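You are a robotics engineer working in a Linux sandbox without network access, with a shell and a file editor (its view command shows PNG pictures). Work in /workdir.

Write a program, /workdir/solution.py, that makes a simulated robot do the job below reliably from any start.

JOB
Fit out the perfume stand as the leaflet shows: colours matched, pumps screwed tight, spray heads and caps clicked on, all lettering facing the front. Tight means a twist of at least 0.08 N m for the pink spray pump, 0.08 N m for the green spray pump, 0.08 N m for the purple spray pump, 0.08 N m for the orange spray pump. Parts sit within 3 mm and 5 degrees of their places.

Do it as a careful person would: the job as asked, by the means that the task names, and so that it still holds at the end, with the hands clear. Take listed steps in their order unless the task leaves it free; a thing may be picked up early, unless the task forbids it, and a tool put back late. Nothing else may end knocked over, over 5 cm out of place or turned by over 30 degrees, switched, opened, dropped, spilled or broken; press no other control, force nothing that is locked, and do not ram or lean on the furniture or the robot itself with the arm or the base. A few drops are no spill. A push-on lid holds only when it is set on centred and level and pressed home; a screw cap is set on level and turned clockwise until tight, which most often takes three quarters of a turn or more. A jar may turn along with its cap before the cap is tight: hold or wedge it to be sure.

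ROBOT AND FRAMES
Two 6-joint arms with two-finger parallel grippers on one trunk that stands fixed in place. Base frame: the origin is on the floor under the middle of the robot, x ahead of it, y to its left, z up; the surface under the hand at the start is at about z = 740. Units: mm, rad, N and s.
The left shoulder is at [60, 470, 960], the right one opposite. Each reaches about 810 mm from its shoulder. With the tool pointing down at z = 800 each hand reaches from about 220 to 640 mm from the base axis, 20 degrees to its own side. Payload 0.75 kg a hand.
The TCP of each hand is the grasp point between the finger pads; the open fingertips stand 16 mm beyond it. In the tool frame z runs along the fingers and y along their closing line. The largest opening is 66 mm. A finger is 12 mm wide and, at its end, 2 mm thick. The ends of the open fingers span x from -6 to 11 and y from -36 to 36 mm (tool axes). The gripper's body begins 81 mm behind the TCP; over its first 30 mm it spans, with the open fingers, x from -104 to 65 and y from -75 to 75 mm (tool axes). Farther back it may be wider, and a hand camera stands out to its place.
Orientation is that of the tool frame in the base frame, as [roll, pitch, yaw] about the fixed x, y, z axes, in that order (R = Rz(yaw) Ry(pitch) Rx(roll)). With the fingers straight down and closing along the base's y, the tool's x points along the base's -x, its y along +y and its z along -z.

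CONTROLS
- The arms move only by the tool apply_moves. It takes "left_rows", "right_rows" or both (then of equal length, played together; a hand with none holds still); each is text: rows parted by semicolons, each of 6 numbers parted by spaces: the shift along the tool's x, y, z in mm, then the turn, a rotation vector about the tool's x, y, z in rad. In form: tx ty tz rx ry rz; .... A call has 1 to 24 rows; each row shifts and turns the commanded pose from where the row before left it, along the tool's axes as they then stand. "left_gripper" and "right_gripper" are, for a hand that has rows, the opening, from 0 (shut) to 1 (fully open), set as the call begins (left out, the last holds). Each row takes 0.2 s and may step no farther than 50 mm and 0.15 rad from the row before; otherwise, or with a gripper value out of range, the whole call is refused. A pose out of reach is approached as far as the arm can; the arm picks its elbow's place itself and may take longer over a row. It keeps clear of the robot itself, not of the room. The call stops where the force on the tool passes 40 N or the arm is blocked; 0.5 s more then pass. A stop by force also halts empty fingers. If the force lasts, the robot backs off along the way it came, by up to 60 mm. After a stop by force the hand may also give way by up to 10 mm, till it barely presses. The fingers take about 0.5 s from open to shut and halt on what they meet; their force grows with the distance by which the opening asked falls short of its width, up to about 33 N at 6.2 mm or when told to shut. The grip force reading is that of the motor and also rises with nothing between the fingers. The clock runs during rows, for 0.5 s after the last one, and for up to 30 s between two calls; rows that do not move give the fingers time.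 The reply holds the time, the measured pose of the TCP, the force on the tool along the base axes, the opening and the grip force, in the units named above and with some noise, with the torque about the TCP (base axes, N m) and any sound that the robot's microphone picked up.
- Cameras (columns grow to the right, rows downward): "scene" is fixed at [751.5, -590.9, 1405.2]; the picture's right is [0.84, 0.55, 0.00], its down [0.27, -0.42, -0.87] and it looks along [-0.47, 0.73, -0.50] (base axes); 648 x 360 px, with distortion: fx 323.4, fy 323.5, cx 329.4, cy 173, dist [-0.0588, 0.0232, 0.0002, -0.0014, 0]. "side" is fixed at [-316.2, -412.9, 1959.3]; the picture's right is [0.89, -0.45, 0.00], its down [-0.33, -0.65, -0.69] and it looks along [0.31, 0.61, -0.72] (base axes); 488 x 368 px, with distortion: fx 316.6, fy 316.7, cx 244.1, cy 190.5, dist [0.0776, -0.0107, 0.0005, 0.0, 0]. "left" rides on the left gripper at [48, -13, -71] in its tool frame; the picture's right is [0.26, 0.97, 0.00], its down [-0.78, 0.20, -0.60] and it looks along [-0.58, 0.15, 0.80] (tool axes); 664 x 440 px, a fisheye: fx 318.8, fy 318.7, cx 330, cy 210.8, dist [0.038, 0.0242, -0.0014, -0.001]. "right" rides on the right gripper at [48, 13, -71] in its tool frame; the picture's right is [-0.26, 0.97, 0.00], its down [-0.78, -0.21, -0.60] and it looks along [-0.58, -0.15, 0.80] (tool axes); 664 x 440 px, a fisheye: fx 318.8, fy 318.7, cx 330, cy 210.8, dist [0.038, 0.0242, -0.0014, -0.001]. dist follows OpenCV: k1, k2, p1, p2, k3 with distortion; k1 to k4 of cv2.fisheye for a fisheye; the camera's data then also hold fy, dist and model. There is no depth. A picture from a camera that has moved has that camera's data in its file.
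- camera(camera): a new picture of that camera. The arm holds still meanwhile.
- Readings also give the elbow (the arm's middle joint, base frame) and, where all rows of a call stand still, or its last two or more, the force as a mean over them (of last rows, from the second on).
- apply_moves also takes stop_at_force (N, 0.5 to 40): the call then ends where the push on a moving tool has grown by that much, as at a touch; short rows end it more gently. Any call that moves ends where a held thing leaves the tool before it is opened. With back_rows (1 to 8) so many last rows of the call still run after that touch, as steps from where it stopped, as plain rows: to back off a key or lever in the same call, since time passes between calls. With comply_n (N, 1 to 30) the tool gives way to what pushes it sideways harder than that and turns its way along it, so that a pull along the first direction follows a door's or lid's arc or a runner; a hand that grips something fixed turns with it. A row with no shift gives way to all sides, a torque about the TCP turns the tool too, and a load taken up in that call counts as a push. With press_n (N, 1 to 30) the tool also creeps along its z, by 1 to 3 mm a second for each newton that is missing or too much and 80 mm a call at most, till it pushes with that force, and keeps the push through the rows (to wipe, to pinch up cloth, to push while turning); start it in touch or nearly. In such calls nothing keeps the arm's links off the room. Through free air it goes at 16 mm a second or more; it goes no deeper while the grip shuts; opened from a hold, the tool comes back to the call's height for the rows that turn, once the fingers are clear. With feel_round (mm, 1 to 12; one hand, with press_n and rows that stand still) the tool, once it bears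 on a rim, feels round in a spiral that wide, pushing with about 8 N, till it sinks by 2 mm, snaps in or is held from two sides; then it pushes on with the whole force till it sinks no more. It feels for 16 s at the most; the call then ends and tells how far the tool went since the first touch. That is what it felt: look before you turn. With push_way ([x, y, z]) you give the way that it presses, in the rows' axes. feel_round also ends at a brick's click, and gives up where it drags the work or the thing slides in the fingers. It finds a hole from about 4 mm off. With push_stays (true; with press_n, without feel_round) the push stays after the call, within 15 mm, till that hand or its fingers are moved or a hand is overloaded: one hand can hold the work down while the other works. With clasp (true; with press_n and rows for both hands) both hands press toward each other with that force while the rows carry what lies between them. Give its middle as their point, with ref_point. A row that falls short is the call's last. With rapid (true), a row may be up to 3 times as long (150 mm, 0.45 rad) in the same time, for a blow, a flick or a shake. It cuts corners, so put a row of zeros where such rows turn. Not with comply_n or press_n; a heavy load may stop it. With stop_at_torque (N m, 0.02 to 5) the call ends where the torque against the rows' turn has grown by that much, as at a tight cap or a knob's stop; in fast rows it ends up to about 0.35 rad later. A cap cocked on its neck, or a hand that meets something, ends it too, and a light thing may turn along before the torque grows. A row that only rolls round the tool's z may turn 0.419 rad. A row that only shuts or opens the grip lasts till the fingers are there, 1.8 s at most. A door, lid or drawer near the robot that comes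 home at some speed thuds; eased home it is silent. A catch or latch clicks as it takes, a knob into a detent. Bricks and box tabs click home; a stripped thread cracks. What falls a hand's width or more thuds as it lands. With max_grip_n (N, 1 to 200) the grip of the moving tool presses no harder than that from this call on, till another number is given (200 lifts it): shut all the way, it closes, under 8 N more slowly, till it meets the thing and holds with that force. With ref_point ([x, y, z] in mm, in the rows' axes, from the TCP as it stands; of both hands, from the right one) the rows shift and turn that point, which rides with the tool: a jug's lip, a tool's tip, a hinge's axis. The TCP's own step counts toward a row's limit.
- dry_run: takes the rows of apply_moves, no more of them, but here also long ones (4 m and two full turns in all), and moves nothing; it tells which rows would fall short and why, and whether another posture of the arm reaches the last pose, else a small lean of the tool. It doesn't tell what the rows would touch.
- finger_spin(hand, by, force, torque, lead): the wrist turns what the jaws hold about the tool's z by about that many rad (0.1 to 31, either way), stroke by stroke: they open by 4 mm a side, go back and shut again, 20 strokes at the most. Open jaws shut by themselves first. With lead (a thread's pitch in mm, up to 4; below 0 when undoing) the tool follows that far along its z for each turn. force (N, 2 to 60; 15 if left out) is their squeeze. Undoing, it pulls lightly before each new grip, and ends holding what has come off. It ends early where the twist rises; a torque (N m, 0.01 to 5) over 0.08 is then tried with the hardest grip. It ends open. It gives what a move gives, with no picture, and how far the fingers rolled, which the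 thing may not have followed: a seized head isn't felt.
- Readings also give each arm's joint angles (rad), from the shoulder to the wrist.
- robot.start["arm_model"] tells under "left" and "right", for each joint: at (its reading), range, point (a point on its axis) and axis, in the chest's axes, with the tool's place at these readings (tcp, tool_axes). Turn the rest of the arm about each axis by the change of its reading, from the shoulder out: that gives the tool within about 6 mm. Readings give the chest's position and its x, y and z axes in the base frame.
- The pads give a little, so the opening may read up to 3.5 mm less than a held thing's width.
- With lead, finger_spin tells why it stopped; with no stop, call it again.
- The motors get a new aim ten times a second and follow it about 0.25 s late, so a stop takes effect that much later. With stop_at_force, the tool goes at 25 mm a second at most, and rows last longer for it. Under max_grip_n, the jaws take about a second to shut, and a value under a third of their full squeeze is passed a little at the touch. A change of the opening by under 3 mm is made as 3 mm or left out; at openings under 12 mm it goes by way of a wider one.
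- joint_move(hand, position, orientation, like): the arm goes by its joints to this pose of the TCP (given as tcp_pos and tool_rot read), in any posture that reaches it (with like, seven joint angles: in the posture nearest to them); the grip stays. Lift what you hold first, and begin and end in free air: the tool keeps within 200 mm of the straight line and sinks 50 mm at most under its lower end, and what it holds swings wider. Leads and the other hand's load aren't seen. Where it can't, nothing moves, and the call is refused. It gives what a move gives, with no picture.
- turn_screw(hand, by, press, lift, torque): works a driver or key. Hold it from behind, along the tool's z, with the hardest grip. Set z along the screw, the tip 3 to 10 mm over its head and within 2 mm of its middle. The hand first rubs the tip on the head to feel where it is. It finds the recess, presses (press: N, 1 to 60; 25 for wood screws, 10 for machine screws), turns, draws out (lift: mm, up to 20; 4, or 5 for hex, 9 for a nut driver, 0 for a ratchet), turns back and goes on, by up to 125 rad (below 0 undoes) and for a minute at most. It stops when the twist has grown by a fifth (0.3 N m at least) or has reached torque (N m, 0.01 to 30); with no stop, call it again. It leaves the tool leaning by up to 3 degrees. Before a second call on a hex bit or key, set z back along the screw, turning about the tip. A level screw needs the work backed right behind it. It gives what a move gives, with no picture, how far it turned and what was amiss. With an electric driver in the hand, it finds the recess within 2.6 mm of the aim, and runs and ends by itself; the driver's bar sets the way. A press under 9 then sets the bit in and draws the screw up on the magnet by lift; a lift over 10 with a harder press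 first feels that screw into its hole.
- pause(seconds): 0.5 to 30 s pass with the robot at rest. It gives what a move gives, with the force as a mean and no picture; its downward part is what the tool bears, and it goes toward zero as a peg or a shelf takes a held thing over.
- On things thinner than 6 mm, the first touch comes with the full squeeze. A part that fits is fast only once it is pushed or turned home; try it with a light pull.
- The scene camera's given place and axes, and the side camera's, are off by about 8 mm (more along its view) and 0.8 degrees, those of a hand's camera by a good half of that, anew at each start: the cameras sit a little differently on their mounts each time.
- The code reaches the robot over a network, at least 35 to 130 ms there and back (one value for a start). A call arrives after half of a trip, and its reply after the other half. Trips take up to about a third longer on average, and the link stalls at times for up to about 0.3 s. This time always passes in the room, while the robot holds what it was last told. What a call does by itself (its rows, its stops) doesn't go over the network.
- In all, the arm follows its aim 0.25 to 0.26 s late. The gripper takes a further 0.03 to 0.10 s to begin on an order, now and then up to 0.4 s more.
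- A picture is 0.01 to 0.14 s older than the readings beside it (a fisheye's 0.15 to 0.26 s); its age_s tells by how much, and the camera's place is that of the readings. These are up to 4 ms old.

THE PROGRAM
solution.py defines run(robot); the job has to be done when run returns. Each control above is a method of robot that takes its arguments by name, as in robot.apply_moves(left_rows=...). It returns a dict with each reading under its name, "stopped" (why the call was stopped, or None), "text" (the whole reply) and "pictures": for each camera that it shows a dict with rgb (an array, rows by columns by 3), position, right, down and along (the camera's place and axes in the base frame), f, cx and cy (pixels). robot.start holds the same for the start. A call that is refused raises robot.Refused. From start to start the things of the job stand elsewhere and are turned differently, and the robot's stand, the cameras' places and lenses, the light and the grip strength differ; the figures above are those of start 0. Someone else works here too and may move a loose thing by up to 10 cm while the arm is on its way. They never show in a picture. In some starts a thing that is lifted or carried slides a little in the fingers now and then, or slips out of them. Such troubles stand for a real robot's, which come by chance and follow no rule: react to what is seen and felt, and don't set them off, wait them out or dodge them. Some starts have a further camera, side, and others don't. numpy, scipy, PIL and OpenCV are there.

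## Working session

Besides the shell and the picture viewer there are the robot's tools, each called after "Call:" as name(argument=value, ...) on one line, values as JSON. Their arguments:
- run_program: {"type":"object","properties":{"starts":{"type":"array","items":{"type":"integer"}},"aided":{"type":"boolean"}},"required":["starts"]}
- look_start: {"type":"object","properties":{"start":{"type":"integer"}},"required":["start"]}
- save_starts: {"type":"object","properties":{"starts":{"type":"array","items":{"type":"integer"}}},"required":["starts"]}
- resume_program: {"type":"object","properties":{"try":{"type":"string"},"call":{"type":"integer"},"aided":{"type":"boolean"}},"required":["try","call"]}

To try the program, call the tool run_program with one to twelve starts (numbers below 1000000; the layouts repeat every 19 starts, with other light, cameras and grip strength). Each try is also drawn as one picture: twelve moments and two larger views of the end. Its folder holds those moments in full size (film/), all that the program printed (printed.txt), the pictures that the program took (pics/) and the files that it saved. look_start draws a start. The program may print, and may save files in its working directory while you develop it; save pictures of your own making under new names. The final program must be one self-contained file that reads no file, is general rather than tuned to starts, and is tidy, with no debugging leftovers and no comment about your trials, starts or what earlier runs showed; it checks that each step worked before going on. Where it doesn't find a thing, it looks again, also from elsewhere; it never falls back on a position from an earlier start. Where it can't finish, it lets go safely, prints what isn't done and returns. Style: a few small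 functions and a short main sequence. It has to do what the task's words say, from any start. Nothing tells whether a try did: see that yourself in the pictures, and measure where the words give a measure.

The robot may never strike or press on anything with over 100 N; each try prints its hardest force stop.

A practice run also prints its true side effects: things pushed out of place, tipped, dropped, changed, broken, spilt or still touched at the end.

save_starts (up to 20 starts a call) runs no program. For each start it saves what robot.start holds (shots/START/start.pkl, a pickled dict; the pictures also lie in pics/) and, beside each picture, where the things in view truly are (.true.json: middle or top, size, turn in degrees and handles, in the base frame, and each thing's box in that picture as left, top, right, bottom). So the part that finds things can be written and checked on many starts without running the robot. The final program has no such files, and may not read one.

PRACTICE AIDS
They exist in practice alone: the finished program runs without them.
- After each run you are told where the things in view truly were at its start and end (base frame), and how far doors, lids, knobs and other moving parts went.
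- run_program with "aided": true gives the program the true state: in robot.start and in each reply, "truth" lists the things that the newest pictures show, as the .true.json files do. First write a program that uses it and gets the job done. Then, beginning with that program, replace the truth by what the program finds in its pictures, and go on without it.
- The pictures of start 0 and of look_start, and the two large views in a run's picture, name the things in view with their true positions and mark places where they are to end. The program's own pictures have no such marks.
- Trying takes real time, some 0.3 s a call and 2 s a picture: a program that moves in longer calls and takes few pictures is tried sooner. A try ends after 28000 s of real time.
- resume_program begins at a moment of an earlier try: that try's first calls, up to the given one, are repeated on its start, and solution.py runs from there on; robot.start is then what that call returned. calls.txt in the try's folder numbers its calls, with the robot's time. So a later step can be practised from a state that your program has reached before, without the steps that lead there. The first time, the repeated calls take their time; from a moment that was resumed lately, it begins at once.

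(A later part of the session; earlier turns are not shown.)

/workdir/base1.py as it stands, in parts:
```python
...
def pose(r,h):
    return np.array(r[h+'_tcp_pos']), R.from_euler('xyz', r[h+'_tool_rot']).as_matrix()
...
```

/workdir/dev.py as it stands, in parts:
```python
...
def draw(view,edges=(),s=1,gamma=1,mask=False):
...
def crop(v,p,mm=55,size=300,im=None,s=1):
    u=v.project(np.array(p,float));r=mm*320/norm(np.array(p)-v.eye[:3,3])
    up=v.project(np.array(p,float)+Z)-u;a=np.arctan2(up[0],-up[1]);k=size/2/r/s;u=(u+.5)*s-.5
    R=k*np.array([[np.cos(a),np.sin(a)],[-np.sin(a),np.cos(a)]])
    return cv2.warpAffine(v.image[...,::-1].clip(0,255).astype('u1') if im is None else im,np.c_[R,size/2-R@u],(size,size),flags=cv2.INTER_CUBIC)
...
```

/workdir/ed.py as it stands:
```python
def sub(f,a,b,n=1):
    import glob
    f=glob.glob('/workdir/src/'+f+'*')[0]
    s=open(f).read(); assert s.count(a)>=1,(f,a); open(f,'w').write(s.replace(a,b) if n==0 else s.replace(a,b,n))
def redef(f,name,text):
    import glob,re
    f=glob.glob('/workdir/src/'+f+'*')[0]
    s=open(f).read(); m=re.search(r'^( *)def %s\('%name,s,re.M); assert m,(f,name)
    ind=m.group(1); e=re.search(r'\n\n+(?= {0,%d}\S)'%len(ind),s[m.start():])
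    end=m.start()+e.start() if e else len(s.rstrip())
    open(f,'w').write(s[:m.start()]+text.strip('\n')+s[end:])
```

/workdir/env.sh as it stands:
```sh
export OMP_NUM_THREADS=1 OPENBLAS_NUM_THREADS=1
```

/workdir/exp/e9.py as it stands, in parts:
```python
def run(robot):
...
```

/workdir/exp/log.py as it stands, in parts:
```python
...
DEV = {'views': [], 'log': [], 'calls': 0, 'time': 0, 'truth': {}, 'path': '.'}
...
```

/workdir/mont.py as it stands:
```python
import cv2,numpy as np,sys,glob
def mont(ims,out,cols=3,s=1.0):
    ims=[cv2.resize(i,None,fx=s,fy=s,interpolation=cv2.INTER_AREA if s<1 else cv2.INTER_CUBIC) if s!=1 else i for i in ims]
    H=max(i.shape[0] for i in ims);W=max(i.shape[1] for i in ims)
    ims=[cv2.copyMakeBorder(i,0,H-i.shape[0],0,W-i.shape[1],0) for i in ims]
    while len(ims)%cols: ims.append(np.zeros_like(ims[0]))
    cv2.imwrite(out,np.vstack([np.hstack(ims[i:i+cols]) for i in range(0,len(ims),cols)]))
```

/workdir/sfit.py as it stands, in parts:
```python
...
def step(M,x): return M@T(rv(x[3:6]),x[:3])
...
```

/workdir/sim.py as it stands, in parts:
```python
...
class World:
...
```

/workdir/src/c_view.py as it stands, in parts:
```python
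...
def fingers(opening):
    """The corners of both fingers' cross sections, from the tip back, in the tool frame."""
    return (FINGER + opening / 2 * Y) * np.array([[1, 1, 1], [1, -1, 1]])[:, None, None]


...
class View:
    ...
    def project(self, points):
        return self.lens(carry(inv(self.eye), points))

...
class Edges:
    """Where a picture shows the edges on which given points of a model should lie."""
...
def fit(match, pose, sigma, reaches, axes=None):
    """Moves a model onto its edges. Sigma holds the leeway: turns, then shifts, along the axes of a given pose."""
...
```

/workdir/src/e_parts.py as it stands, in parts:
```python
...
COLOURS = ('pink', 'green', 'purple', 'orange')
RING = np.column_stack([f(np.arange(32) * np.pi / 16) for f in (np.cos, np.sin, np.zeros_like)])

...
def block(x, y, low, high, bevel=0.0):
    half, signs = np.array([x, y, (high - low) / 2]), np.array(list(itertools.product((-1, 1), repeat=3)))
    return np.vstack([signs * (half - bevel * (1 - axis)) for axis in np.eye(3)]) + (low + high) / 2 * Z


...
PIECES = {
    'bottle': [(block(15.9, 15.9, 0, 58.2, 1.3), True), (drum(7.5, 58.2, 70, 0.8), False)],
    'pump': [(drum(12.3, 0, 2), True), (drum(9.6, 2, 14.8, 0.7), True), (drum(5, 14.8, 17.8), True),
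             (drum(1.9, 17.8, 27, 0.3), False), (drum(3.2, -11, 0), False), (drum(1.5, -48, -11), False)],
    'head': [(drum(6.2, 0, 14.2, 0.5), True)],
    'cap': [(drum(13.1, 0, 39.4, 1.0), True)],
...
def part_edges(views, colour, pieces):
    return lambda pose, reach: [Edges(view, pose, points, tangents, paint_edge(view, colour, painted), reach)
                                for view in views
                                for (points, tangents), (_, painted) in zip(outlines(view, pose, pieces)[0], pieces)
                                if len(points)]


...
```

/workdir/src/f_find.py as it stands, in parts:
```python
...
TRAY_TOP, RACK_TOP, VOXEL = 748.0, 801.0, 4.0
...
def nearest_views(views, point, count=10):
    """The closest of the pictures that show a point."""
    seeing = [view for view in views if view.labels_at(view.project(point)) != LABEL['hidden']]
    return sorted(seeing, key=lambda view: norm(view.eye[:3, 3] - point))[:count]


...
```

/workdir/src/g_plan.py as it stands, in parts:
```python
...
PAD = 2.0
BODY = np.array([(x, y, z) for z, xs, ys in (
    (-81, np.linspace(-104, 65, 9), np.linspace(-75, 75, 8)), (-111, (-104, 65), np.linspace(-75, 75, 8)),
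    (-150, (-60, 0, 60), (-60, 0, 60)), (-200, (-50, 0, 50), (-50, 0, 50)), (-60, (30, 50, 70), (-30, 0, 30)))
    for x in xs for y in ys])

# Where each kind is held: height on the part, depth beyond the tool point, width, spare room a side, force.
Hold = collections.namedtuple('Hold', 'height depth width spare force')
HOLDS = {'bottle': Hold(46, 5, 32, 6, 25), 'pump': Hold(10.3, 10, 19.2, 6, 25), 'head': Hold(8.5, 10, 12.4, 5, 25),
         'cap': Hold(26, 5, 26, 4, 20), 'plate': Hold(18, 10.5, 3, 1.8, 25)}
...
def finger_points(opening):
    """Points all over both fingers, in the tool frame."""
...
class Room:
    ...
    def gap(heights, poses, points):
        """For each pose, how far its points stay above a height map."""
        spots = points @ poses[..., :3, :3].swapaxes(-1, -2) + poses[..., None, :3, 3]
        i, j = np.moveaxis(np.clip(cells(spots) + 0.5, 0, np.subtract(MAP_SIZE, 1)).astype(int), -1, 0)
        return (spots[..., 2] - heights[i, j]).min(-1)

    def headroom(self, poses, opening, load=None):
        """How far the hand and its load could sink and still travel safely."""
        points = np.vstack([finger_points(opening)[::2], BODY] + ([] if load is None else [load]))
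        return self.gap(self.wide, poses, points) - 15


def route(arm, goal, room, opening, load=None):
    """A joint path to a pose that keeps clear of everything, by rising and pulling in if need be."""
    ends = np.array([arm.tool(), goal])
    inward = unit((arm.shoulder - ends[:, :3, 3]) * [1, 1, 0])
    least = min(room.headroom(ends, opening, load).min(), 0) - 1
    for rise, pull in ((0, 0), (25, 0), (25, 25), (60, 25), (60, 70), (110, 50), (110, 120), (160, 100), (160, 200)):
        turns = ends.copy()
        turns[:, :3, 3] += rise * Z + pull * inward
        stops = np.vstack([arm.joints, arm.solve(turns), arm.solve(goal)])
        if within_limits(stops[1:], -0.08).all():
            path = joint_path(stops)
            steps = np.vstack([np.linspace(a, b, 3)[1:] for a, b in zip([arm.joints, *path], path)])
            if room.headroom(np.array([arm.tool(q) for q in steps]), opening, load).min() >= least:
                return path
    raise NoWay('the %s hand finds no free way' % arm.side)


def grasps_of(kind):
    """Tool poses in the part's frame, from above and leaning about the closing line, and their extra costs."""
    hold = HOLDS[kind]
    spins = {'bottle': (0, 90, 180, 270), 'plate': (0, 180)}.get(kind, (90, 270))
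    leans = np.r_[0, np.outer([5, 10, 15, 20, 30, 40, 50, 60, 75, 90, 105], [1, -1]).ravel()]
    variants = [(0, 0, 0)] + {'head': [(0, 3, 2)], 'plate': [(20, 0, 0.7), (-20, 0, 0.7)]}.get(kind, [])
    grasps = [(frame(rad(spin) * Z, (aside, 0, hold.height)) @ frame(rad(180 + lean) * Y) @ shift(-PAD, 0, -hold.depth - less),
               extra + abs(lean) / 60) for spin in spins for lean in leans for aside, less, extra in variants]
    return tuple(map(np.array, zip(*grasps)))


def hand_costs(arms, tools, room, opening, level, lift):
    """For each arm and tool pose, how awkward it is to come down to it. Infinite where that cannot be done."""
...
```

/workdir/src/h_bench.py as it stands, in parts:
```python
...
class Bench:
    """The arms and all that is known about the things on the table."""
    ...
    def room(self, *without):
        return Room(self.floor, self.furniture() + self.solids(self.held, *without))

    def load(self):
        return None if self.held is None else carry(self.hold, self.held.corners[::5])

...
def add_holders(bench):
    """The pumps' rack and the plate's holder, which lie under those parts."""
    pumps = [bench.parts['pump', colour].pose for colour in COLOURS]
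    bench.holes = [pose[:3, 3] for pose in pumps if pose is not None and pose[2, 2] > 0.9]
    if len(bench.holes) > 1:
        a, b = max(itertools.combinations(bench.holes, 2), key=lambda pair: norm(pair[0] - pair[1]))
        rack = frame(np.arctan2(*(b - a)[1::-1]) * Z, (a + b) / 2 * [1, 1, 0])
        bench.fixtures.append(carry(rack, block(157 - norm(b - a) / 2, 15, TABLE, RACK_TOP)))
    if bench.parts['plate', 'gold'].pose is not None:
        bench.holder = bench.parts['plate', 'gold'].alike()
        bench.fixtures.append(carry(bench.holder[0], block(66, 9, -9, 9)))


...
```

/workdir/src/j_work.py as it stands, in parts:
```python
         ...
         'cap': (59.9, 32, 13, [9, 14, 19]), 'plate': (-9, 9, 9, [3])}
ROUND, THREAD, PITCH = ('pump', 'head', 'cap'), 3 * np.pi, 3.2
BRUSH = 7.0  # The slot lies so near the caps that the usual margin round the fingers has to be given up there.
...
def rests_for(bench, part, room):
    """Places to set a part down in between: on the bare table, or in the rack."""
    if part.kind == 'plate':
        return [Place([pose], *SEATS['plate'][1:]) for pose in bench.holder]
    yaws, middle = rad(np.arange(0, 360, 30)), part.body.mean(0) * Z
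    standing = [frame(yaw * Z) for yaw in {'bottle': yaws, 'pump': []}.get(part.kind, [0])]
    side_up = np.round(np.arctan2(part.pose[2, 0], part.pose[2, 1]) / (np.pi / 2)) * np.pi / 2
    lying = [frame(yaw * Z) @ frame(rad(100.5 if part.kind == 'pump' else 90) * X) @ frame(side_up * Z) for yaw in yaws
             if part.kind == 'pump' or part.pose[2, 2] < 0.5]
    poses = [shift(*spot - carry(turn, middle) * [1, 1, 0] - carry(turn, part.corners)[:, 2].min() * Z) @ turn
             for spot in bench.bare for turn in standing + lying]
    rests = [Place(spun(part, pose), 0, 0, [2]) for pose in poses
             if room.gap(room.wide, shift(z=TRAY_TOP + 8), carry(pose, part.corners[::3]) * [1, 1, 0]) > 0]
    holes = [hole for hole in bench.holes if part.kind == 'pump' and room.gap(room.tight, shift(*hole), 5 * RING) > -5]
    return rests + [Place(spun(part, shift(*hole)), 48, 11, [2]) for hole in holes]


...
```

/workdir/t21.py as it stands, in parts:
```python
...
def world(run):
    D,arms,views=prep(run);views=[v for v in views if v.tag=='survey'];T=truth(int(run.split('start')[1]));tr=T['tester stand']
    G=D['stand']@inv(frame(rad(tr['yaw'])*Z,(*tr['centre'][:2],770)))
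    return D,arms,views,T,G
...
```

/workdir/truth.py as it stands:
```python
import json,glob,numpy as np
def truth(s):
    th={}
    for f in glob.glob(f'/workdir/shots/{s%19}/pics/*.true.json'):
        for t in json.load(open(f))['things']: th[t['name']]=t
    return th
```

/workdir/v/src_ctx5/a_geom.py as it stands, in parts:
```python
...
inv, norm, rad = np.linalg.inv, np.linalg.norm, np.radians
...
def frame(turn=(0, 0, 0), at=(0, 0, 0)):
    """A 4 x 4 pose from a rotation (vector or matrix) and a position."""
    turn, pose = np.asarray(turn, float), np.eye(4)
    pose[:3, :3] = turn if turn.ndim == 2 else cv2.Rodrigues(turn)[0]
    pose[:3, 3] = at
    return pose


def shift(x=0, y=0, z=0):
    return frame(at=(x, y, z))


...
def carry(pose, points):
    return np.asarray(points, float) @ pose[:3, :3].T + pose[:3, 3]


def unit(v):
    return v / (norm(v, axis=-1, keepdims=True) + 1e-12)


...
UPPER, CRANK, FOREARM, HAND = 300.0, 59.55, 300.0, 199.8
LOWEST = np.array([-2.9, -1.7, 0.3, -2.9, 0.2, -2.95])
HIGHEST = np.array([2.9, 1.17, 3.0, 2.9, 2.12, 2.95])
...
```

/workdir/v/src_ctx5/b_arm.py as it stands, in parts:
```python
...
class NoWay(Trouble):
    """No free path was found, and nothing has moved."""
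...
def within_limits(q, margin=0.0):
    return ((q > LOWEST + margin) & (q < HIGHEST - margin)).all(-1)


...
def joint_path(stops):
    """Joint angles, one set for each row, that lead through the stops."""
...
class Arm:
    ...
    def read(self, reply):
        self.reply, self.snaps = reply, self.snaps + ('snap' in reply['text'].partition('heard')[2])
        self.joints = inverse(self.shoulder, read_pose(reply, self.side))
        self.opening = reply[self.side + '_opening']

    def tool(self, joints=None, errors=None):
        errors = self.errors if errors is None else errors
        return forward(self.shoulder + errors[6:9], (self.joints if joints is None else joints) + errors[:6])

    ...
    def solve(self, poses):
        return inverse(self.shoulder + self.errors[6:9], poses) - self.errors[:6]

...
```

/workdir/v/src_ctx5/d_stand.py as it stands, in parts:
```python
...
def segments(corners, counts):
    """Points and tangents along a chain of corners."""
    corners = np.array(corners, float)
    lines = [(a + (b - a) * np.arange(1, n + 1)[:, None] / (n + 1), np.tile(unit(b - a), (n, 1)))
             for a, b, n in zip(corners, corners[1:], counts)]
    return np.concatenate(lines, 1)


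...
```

```bash
cd /workdir && . ./env.sh && grep -B6 -A4 "limits" v/sim12/trace.txt; cat > t31.py <<'EOF'
import sim
from sim import *
sim._survey=quick_survey
n=int(sys.argv[1]);DEV.update(path='/workdir/v');sim.WORLD=w=World(n)
class Stop(BaseException): pass
_route=route
def route_(arm,goal,room,opening,load=None):
    try: return _route(arm,goal,room,opening,load)
    except NoWay:
        ends=np.array([arm.tool(),goal]);print('route fails',ends[:,:3,3],room.headroom(ends,opening,load),arm.joints,arm.solve(goal))
        for rise,pull in ((0,0),(25,0),(25,25),(60,25),(60,70)):
            turns=ends.copy();turns[:,:3,3]+=rise*Z+pull*unit((arm.shoulder - ends[:, :3, 3]) * [1, 1, 0])
            stops=np.vstack([arm.joints,arm.solve(turns),arm.solve(goal)])
            if within_limits(stops[1:],-.08).all(): print(rise,pull,room.headroom(np.array([arm.tool(q) for q in joint_path(stops)]),opening,load).round())
            else: print(rise,pull,'limits',stops[1:3].ravel())
        raise
sim.route=route_
_la=Bench.look_along
def la(self,arm,tool):
    try: return _la(self,arm,tool)
    except NoWay:
        P=np.array([tool@shift(-15,28,-b) for b in (0,55,75,100)]);print(arm.solve(P),self.room().headroom(P,arm.opening,self.load()));raise
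Bench.look_along=la
def att(bench,step,*a):
    try: step(bench,*a);return True
    except Trouble as e:
        print(e)
        if 'no hand' not in str(e): raise Stop
sim.attempt=att
try: run(w)
except Stop: pass
EOF
(timeout 200 python t31.py 13 & timeout 200 python t31.py 0 >v/o2.txt; wait; cat v/o2.txt)
```

```text
c567 t730 v119 lead [0.52 0.49 9.92]
c568 t731 v119 glide [ 0.47 -2.65 -4.89] [ 0.08 -0.14 -0.14]
c569 t732 v119 glide [-1.12  1.99 -3.05] [-0.06 -0.25  0.03]
c570 t733 v119 glide [3.49 1.96 0.67] [0.13 0.35 0.47]
c570 t733 v119    sim grasp green cap [ 0.42 -0.15  0.28]
c571 t734 v119 grip 25.40 0
c572 t736 v119 !!SIM limits [0.9 nan nan nan nan nan]
c577 t744 v121 hold green cap [-1.39  0.04 -1.09] [ 0.12 -0.96  0.01] [1.] 174 25.40
c577 t744 v121 stand [ 0.02  0.03 -0.02] [-0.01 -0.   -0.01] 1.00 88
c577 t744 v121 stack green head [ 0.08  0.08 -0.32] 1.00 1.00 15
c579 t745 v122 hold green cap [-0.17 -0.03  0.16] [-0.01  0.28 -0.  ] [1.] 69 25.40
route fails [[503.71 230.69 845.76]
 [535.04 230.26 810.96]] [ 5.02 16.94] [-0.49  0.65  1.33 -0.    1.17  1.58] [-0.47  0.79  1.18 -0.    1.17  1.61]
0 0 [-6. -6. 17.]
25 0 [30. 19. 19. 42. 17.]
25 25 [ 18.  30.  19.   7.  -5. -13.  -9.  17.]
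60 25 [26. 46. 65. 54. 42. 30. 11.  3. 17.]
60 70 [ 16.  27.  49.  77. 111. 120. 109.  92.  52.  22.  13.   3.  -8.  -7.  17.]
the left hand finds no free way
route fails [[ 416.75 -181.9   802.19]
 [ 397.56   32.87  907.43]] [-0.65 18.92] [ 0.65  0.51  1.77  0.09  0.71 -0.43] [ 0.99  0.9   0.66 -0.02  1.41  0.11]
0 0 [-25. -18. -13.  -6.   1.   9.  16.  43.  13. -13.  -5.   3.  11.  19.]
25 0 [24. -0.  6. 12. 17. 23. 30. 37. 44. 69. 49. 12. 18. 25. 32. 38. 44. 31. 19.]
25 25 [-19.  -7.  31.   8.  16.  22.  30.  38.  46.  54.  81.  53.  27.  36.  44.  36.  28.  19.]
60 25 [-17.  -1.  13.  28.  67.  44.  51.  57.  65.  72.  80.  88. 114. 106.  77.  65.  72.  79.  60.  40.  19.]
60 70 [-21. -10.   1.  11.  46.  60.  68.  77.  85.  94.  71.  81.  87.  97. 132. 148. 156. 165. 143. 126.  90.  48.  39.  29.  19.]
route fails [[ 416.75 -181.9   802.19]
 [ 397.56   32.87  932.43]] [-0.65 43.92] [ 0.65  0.51  1.77  0.09  0.71 -0.43] [ 0.99  0.91  0.55 -0.02  1.51  0.11]
0 0 [-24. -17. -10.  -4.   4.  12.  20.  29.  55.  27.   2.  10.  19.  27.  36.  44.]
25 0 [24.  0.  7. 14. 20. 27. 34. 42. 50. 79. 81. 54. 43. 35. 42. 49. 56. 63. 69. 61. 52. 44.]
25 25 [-19.  -7.  32.  10.  19.  26.  35.  44.  54.  63.  92.  65.  59.  50.  60.  69.  62.  53.  44.]
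60 25 [-17.  -1.  13.  28.  67.  45.  53.  61.  68.  76.  84.  93. 101. 128. 121.  93.  81.  89.  97. 104.  85.  65.  44.]
60 70 [-21. -10.   1.  11.  46.  60.  69.  79.  88.  98.  77.  87.  95. 105. 117. 159. 170. 180. 190. 169. 151. 115.  73.  64.  55.  44.]
route fails [[ 416.75 -181.9   802.19]
 [ 388.06   21.55  924.87]] [-0.65 36.79] [ 0.65  0.51  1.77  0.09  0.71 -0.43] [ 0.99  0.8   0.78 -0.02  1.39  0.12]
0 0 [-23. -15.  -9.   0.   9.  19.  29.  57.  30.   6.  16.  27.  37.]
25 0 [24.  2. 10. 18. 24. 33. 42. 51. 78. 72. 44. 35. 44. 53. 62. 49. 37.]
25 25 [-19.  -7.  34.  12.  21.  29.  39.  49.  60.  71. 100.  74.  84.  96.  73.  46.  37.]
60 25 [-17.  -1.  13.  28.  68.  47.  56.  63.  73.  82.  92. 102. 130. 139. 112. 121. 131.  96.  58.  37.]
60 70 [-21. -10.   1.  11.  46.  60.  70.  81.  91. 102.  83. 120. 130. 148. 159. 171. 183. 175. 150. 138.  93.  48.  37.]
route fails [[ 416.75 -181.9   802.19]
 [ 395.51    2.43  903.14]] [-0.65 15.07] [ 0.65  0.51  1.77  0.09  0.71 -0.43] [ 0.96  0.75  0.95 -0.01  1.27  0.09]
0 0 [-23. -15.  -9.  -0.   9.  18.  28.  54.  15.   5.  15.]
25 0 [24.  2. 10. 17. 26. 35. 44. 54. 72. 41. 30. 40. 15.]
25 25 [-19.  -7.  34.  12.  21.  29.  39.  49.  60.  89. 100.  74.  52.  24.  15.]
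60 25 [-17.  -1.  13.  28.  68.  46.  55.  62.  71.  81.  90.  99. 127. 137. 109.  75.  35.  15.]
60 70 [-21. -10.   1.  11.  46.  60.  69.  79.  88.  98.  99. 114. 129. 140. 150. 161. 153. 144. 119.  71.  27.  15.]
route fails [[ 416.75 -181.9   802.19]
 [ 440.46   -3.13  907.37]] [-0.65 19.33] [ 0.65  0.51  1.77  0.09  0.71 -0.43] [ 0.89  0.87  0.7  -0.    1.39  0.02]
0 0 [-25. -18. -11.  -6.   1.  -3.   4.  11.  35.  59.  64.  37.  32.  19.]
25 0 [24.  0.  7. 14. 20. 25. 20. 27. 34. 42. 64. 87. 80. 64. 58. 44. 32. 19.]
25 25 [-19.  -7.  31.   8.  16.  24.  30.  38.  46.  54.  63.  71.  98.  80.  61.  36.  28.  19.]
60 25 [-17.  -1.  13.  28.  60.  44.  51.  59.  64.  72.  80.  87.  95. 103. 144. 133. 106.  96.  60.  40.  19.]
60 70 [-21. -10.   1.  11.  46.  60.  69.  78.  87.  66.  75.  85.  93. 102. 112. 122. 132. 142. 113.  79.  42.  31.  19.]
route fails [[ 416.75 -181.9   802.19]
 [ 440.46   -3.13  932.37]] [-0.65 44.33] [ 0.65  0.51  1.77  0.09  0.71 -0.43] [ 0.89  0.88  0.61 -0.    1.48  0.02]
0 0 [-24. -16.  -9.  -0.   6.   2.  11.  20.  29.  58.  79.  72.  60.  54.  44.]
25 0 [ 24.   1.   8.  15.  23.  17.  24.  32.  40.  48.  56.  65. 103. 108.  98.  87.  78.  69.  57.  44.]
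25 25 [-19.  -7.  25.  10.  19.  28.  35.  44.  54.  63.  73.  83. 126. 118.  94.  86.  61.  53.  44.]
60 25 [-17.  -1.  13.  28.  61.  46.  54.  63.  70.  79.  88.  97. 106. 115. 123. 151. 144. 131. 121.  85.  65.  44.]
60 70 [-21. -10.   1.  11.  46.  60.  65.  80.  91.  70.  81.  92. 101. 112. 123. 135. 146. 157. 168. 145. 116.  90.  64.  54.  44.]
route fails [[ 416.75 -181.9   802.19]
 [ 430.95  -14.45  924.81]] [-0.65 36.76] [ 0.65  0.51  1.77  0.09  0.71 -0.43] [ 0.89  0.78  0.82 -0.    1.37  0.02]
0 0 [-23. -14.  -4.   3.  14.  24.  34.  46.  90.  71.  53.  37.]
25 0 [ 24.   2.  11.  20.  27.  36.  46.  55.  65.  89. 103.  98.  79.  62.  49.  37.]
25 25 [-19.  -7.  33.  12.  21.  31.  39.  49.  60.  71.  81.  92. 122.  95.  81.  62.  37.]
60 25 [-17.  -1.  13.  28.  61.  47.  56.  65.  73.  82.  92. 101. 111. 121. 130. 156. 130. 104.  58.  37.]
60 70 [-21. -10.   1.  11.  46.  60.  70.  81.  91. 102.  82.  93. 103. 114. 126. 138. 149. 141. 150. 125.  93.  49.  37.]
route fails [[ 416.75 -181.9   802.19]
 [ 410.83  -10.42  903.12]] [-0.65 15.05] [ 0.65  0.51  1.77  0.09  0.71 -0.43] [ 0.92  0.74  0.96 -0.01  1.26  0.05]
0 0 [-23. -15.  -8.  -0.   9.  18.  28.  56.  45.  22.  15.]
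25 0 [24.  2. 10. 18. 26. 35. 44. 54. 82. 71. 47. 40. 15.]
25 25 [-19.  -7.  33.  12.  21.  29.  39.  49.  60.  71. 100.  74.  51.  24.  15.]
60 25 [-17.  -1.  13.  28.  68.  46.  55.  63.  71.  81.  90.  99. 109. 137. 109.  74.  35.  15.]
60 70 [-21. -10.   1.  11.  46.  60.  70.  81.  92.  98.  83. 111. 121. 143. 161. 153. 128. 119.  71.  27.  15.]
[[ 0.98  0.98  0.68 -0.02  1.31  0.11]
 [ 0.99  0.9   0.66 -0.02  1.41  0.11]
 [ 0.99  0.88  0.63 -0.02  1.46  0.11]
 [ 0.99  0.86  0.57 -0.02  1.53  0.11]] [-35.27  18.92  39.07  63.7 ]
the right hand cannot look there
```

```bash
cd /workdir && . ./env.sh && cat > t30.py <<'EOF'
from dev import *
D,arms,views=load('017_start0',False)
ims=[]
for i in (0,1,4,5,6,2):
    v,d=views[i],D['views'][i]
    im=(255*(v.image[...,::-1]/255).clip(0,1)**.6).astype('u1');im=cv2.resize(im,None,fx=3,fy=3,interpolation=cv2.INTER_CUBIC)
    O=d['other']
    def match(pose,reach):
        o=np.concatenate([segments([(-23.1, 6.04, -45), (-1.16, -0.19, 15.75), (8.5, -0.19, 15.75)], (24, 3)),segments([(8.5, 1.99, 15.8), (20.5,26.4,-42)], [24])],1)
        return [Edges(v,pose,o[0]*(1,s,1),o[1]*(1,s,1),any_edge,reach,np.ones_like(v.free)) for s in (1,-1)]
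    O=fit(match,O,[.03]*3+[8]*3,(16,12,8,5,3,2))[0]
    for box,col in ((block(28,75,-111,-81),(0,255,0)),(block(84.5,30,-111,-81)-19.5*X,(0,0,255)),(fingers(0)[:,:2].reshape(-1,3),(255,0,0))):
        for a,b in itertools.combinations(np.unique(box,axis=0),2):
            if (abs(a-b)>1e-6).sum()==1 or col[0] and abs(a[2]-b[2])>1 and (np.sign(a[:2]-[3,0])==np.sign(b[:2]-[3,0])).all():
                cv2.polylines(im,[(v.project(carry(O,np.linspace(a,b,8)))*3+1).astype(np.int32)],False,col,1)
    ims.append(crop(v,d['other'][:3,3]+[0,0,70],130,520,im,3))
cv2.imwrite('v/a.png',np.vstack([np.hstack(ims[:3]),np.hstack(ims[3:])]))
EOF
timeout 100 python t30.py
```

```text
(no output)
```

View /workdir/v/a.png

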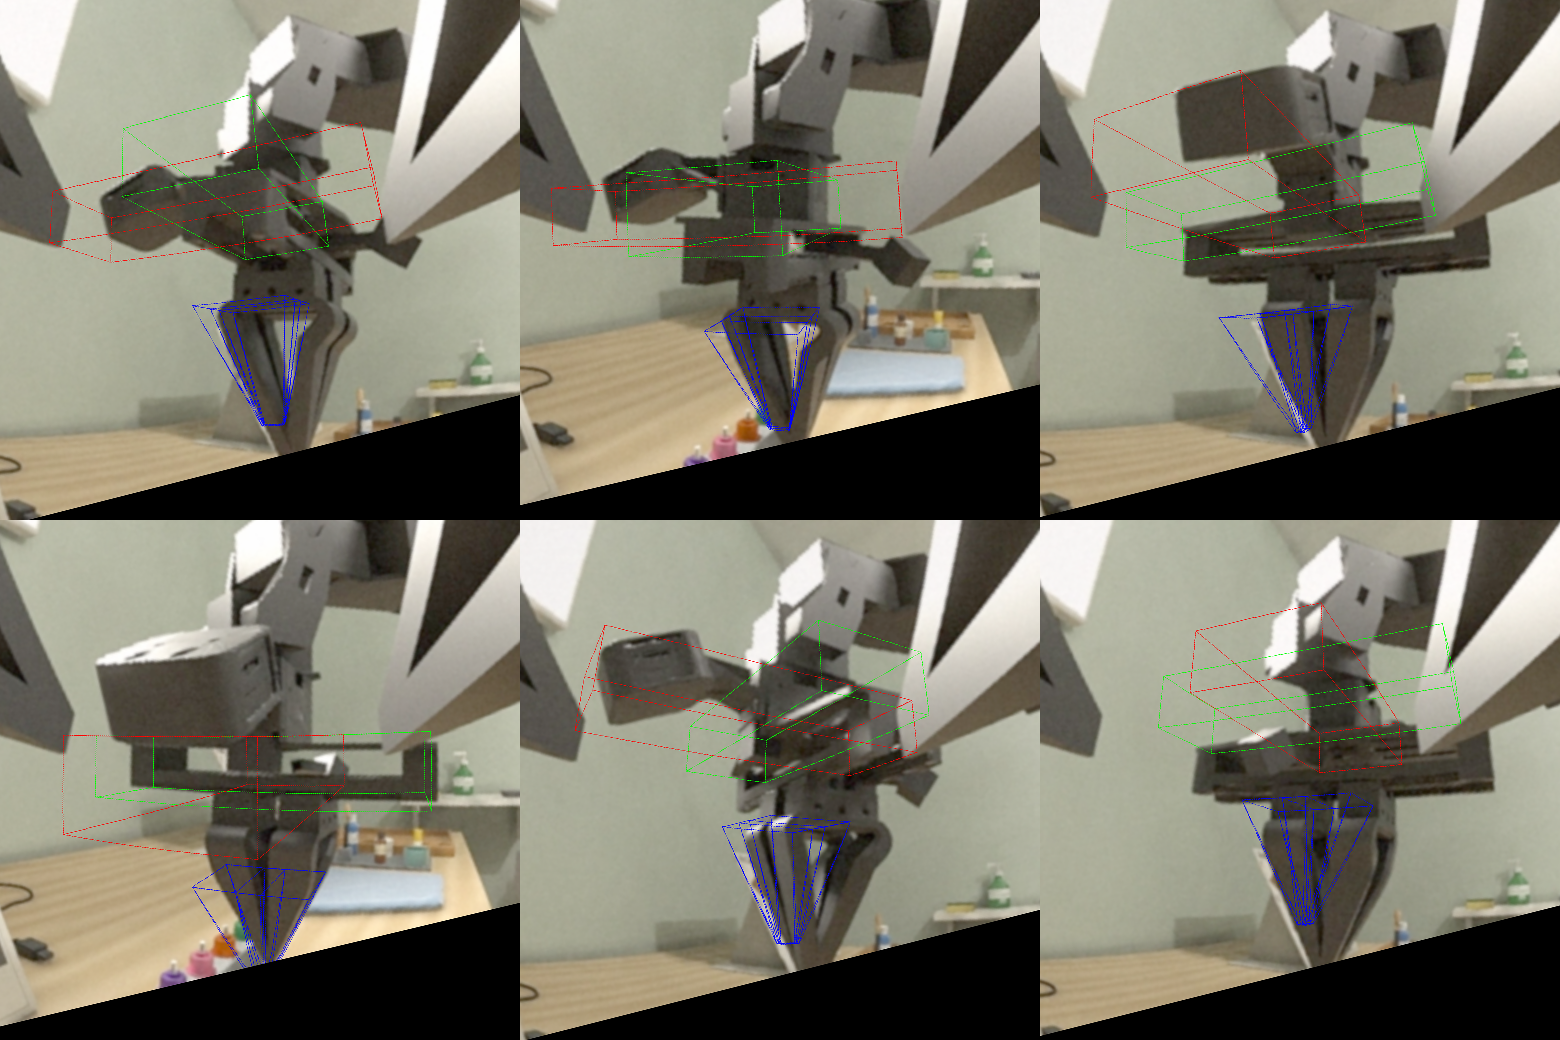

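```bash
cd /workdir && . ./env.sh && python - <<'EOF'
from ed import *
s=open('src/g_plan.py').read()
i=s.index('BODY =');j=s.index('# Where each kind')
s=s[:i]+'''BODY = np.array([(x, y, z) for z, xs, ys in (
    (-60, (30, 48, 66), (-30, 0, 30)), (-81, (-35, -13, 8, 30), np.linspace(-75, 75, 8)), (-84, (-104, -81, -58), (-27, 0, 27)),
    (-111, (-35, 30), (-75, 75)), (-135, (-104, -70), (-27, 27)), (-150, (-45, 0, 45), (-45, 0, 45)), (-200, (-50, 0, 50), (-50, 0, 50)))
    for x in xs for y in ys])

'''+s[j:]
open('src/g_plan.py','w').write(s)
redef('g_','headroom','''
    def headroom(self, poses, opening, load=None, close=False):
        """How far the hand and its load could sink and still travel safely, or at least pass close by."""
        points = np.vstack([finger_points(opening)[::2], BODY] + ([] if load is None else [load]))
        return self.gap(self.easy, poses, points) - 5 if close else self.gap(self.wide, poses, points) - 15
''')
redef('g_','route','''
def route(arm, goal, room, opening, load=None):
    """A joint path to a pose that keeps clear of everything, by rising and pulling in at its ends if need be."""
    ends = np.array([arm.tool(), goal])
    turns = [[q for rise, pull in ((0, 0), (25, 0), (60, 0), (30, 30), (110, 0), (60, 70), (110, 50), (160, 100), (160, 200))
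              for q in [arm.solve(shift(*rise * Z + pull * unit((arm.shoulder - end[:3, 3]) * [1, 1, 0])) @ end)]
              if within_limits(q, -0.05) or not rise] for end in ends]
    ways = [np.array([arm.joints, a, b, turns[1][0]]) for a, b in itertools.product(*turns) if within_limits(turns[1][0], -0.05)]
    ways.sort(key=lambda stops: abs(np.diff(stops, axis=0)).max(1).sum())
    for close in (False, True):
        least = min(room.headroom(ends, opening, load, close).min(), 0) - 1
        for path in map(joint_path, ways):
            steps = np.vstack([np.linspace(a, b, 4)[1:] for a, b in zip([arm.joints, *path], path)])
            if all(room.headroom(arm.tool(q), opening, load, close) >= least for q in steps):
                return path
    raise NoWay('the %s hand finds no free way' % arm.side)
''')
sub('a_',"LOWEST = np.array([-2.9, -1.7, 0.3,","LOWEST = np.array([-2.9, -1.7, 0.42,")
redef('g_','grasps_of','''
def grasps_of(kind):
    """Tool poses in the part's frame, from above and leaning about the closing line, and their extra costs."""
    hold = HOLDS[kind]
    spins = {'bottle': (0, 90, 180, 270), 'plate': (0, 180)}.get(kind, (90, 270))
    leans = rad(np.r_[0, np.outer([5, 10, 15, 20, 30, 40, 50, 60, 75, 90, 105], [1, -1]).ravel()])
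    variants = [(0, 0, 0)] + {'head': [(0, 3, 2)], 'plate': [(20, 0, 0.7), (-20, 0, 0.7)]}.get(kind, [])
    grasps = [(frame(rad(spin) * Z, (aside, 0, hold.height + 2.5 * abs(np.sin(lean)) * (kind == 'pump')))
               @ frame((np.pi + lean) * Y) @ shift(-PAD, 0, -hold.depth - less), extra + abs(lean) + 2 * lean ** 2 * (kind in ROUND))
              for spin in spins for lean in leans for aside, less, extra in variants]
    return tuple(map(np.array, zip(*grasps)))
''')
sub('j_',"ROUND, THREAD, PITCH = ('pump', 'head', 'cap'), 3 * np.pi, 3.2","THREAD, PITCH = 3 * np.pi, 3.2")
sub('e_',"RING = np","ROUND = ('pump', 'head', 'cap')\nRING = np")
sub('h_',"bench.holes = [pose[:3, 3] for pose","bench.holes = [np.r_[pose[:2, 3], RACK_TOP] for pose")
sub('j_',"if part.kind == 'pump' and room.gap(room.tight, shift(*hole), 5 * RING) > -5]","if part.kind == 'pump' and room.gap(room.tight, shift(*hole), 5 * RING) > -5\n             and (part is bench.held or norm(hole - part.pose[:3, 3]) > 15)]")
EOF
cat > allsim.sh <<'EOF'
#!/bin/sh
# allsim.sh mode "list1" "list2"
cd /workdir; . ./env.sh
timeout 570 python sim.py $1 $2 > v/o1.txt 2>&1 & timeout 570 python sim.py $1 $3 > v/o2.txt 2>&1; wait
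cat v/o1.txt v/o2.txt | grep -v "Not done: nothing" | sed "s/('finger hits', '\(green\|purple\) cap')//" | cut -c1-260 | uniq -c
EOF
chmod +x allsim.sh; ./allsim.sh q "0 2 3 6 8 13" "9 10 11 18 15 12"
```

```text
      1 0 calls 634 views 132 sim s 878 cpu 44 BAD [] WARN {}
      1 2 calls 684 views 137 sim s 927 cpu 50 BAD [] WARN {}
      1 3 calls 658 views 137 sim s 848 cpu 43 BAD [] WARN {}
      1 6 calls 670 views 142 sim s 863 cpu 47 BAD [] WARN {}
      1 8 calls 681 views 139 sim s 896 cpu 46 BAD [] WARN {}
      1 13 calls 690 views 138 sim s 928 cpu 47 BAD [] WARN {}
      8 no hand can take it there
      1 Not done: pink pump, pink head, pink cap
      1 9 calls 581 views 116 sim s 772 cpu 45 BAD [('pink pump', array([314.9,  33.6, -47.2])), ('pink head', array([410.7, -47.1, -79.7])), ('pink cap', array([357.2,  -4.1, -62.6]))] WARN {}
      1 10 calls 690 views 143 sim s 925 cpu 49 BAD [] WARN {}
      8 no hand can take it there
      1 Not done: purple pump, purple head, purple cap
      1 11 calls 569 views 113 sim s 789 cpu 40 BAD [('purple pump', array([-210.3,   32.3,  -47.2])), ('purple head', array([-273.7,  162.8,  -79.7])), ('purple cap', array([-332.2,  108.8,  -62.6]))] WARN set()
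      1 18 calls 693 views 146 sim s 889 cpu 48 BAD [] WARN {}
      1 15 calls 714 views 142 sim s 951 cpu 49 BAD [] WARN {}
      1 12 calls 652 views 137 sim s 820 cpu 44 BAD [] WARN {}
```

```bash
cd /workdir && . ./env.sh && cat > t32.py <<'EOF'
from t21 import *
rows=[]
for run,name in (('010_start28','pink pump'),('010_start30','purple pump'),('010_start29','purple pump')):
    D,arms,views,T,G=world(run);P=pickle.load(open('v/det_%s.pkl'%run,'rb'))['poses'][name]
    vs=nearest_views(views,P[:3,3],8);row=[]
    for v in vs[::2]:
        im=draw(v,part_edges([v],name.split()[0],PIECES['pump'])(P,2),3)
        row.append(crop(v,P[:3,3],75,400,im,3))
    rows.append(np.hstack(row))
cv2.imwrite('v/a.png',np.vstack(rows))
EOF
timeout 100 python t32.py
```

```text
(no output)
```

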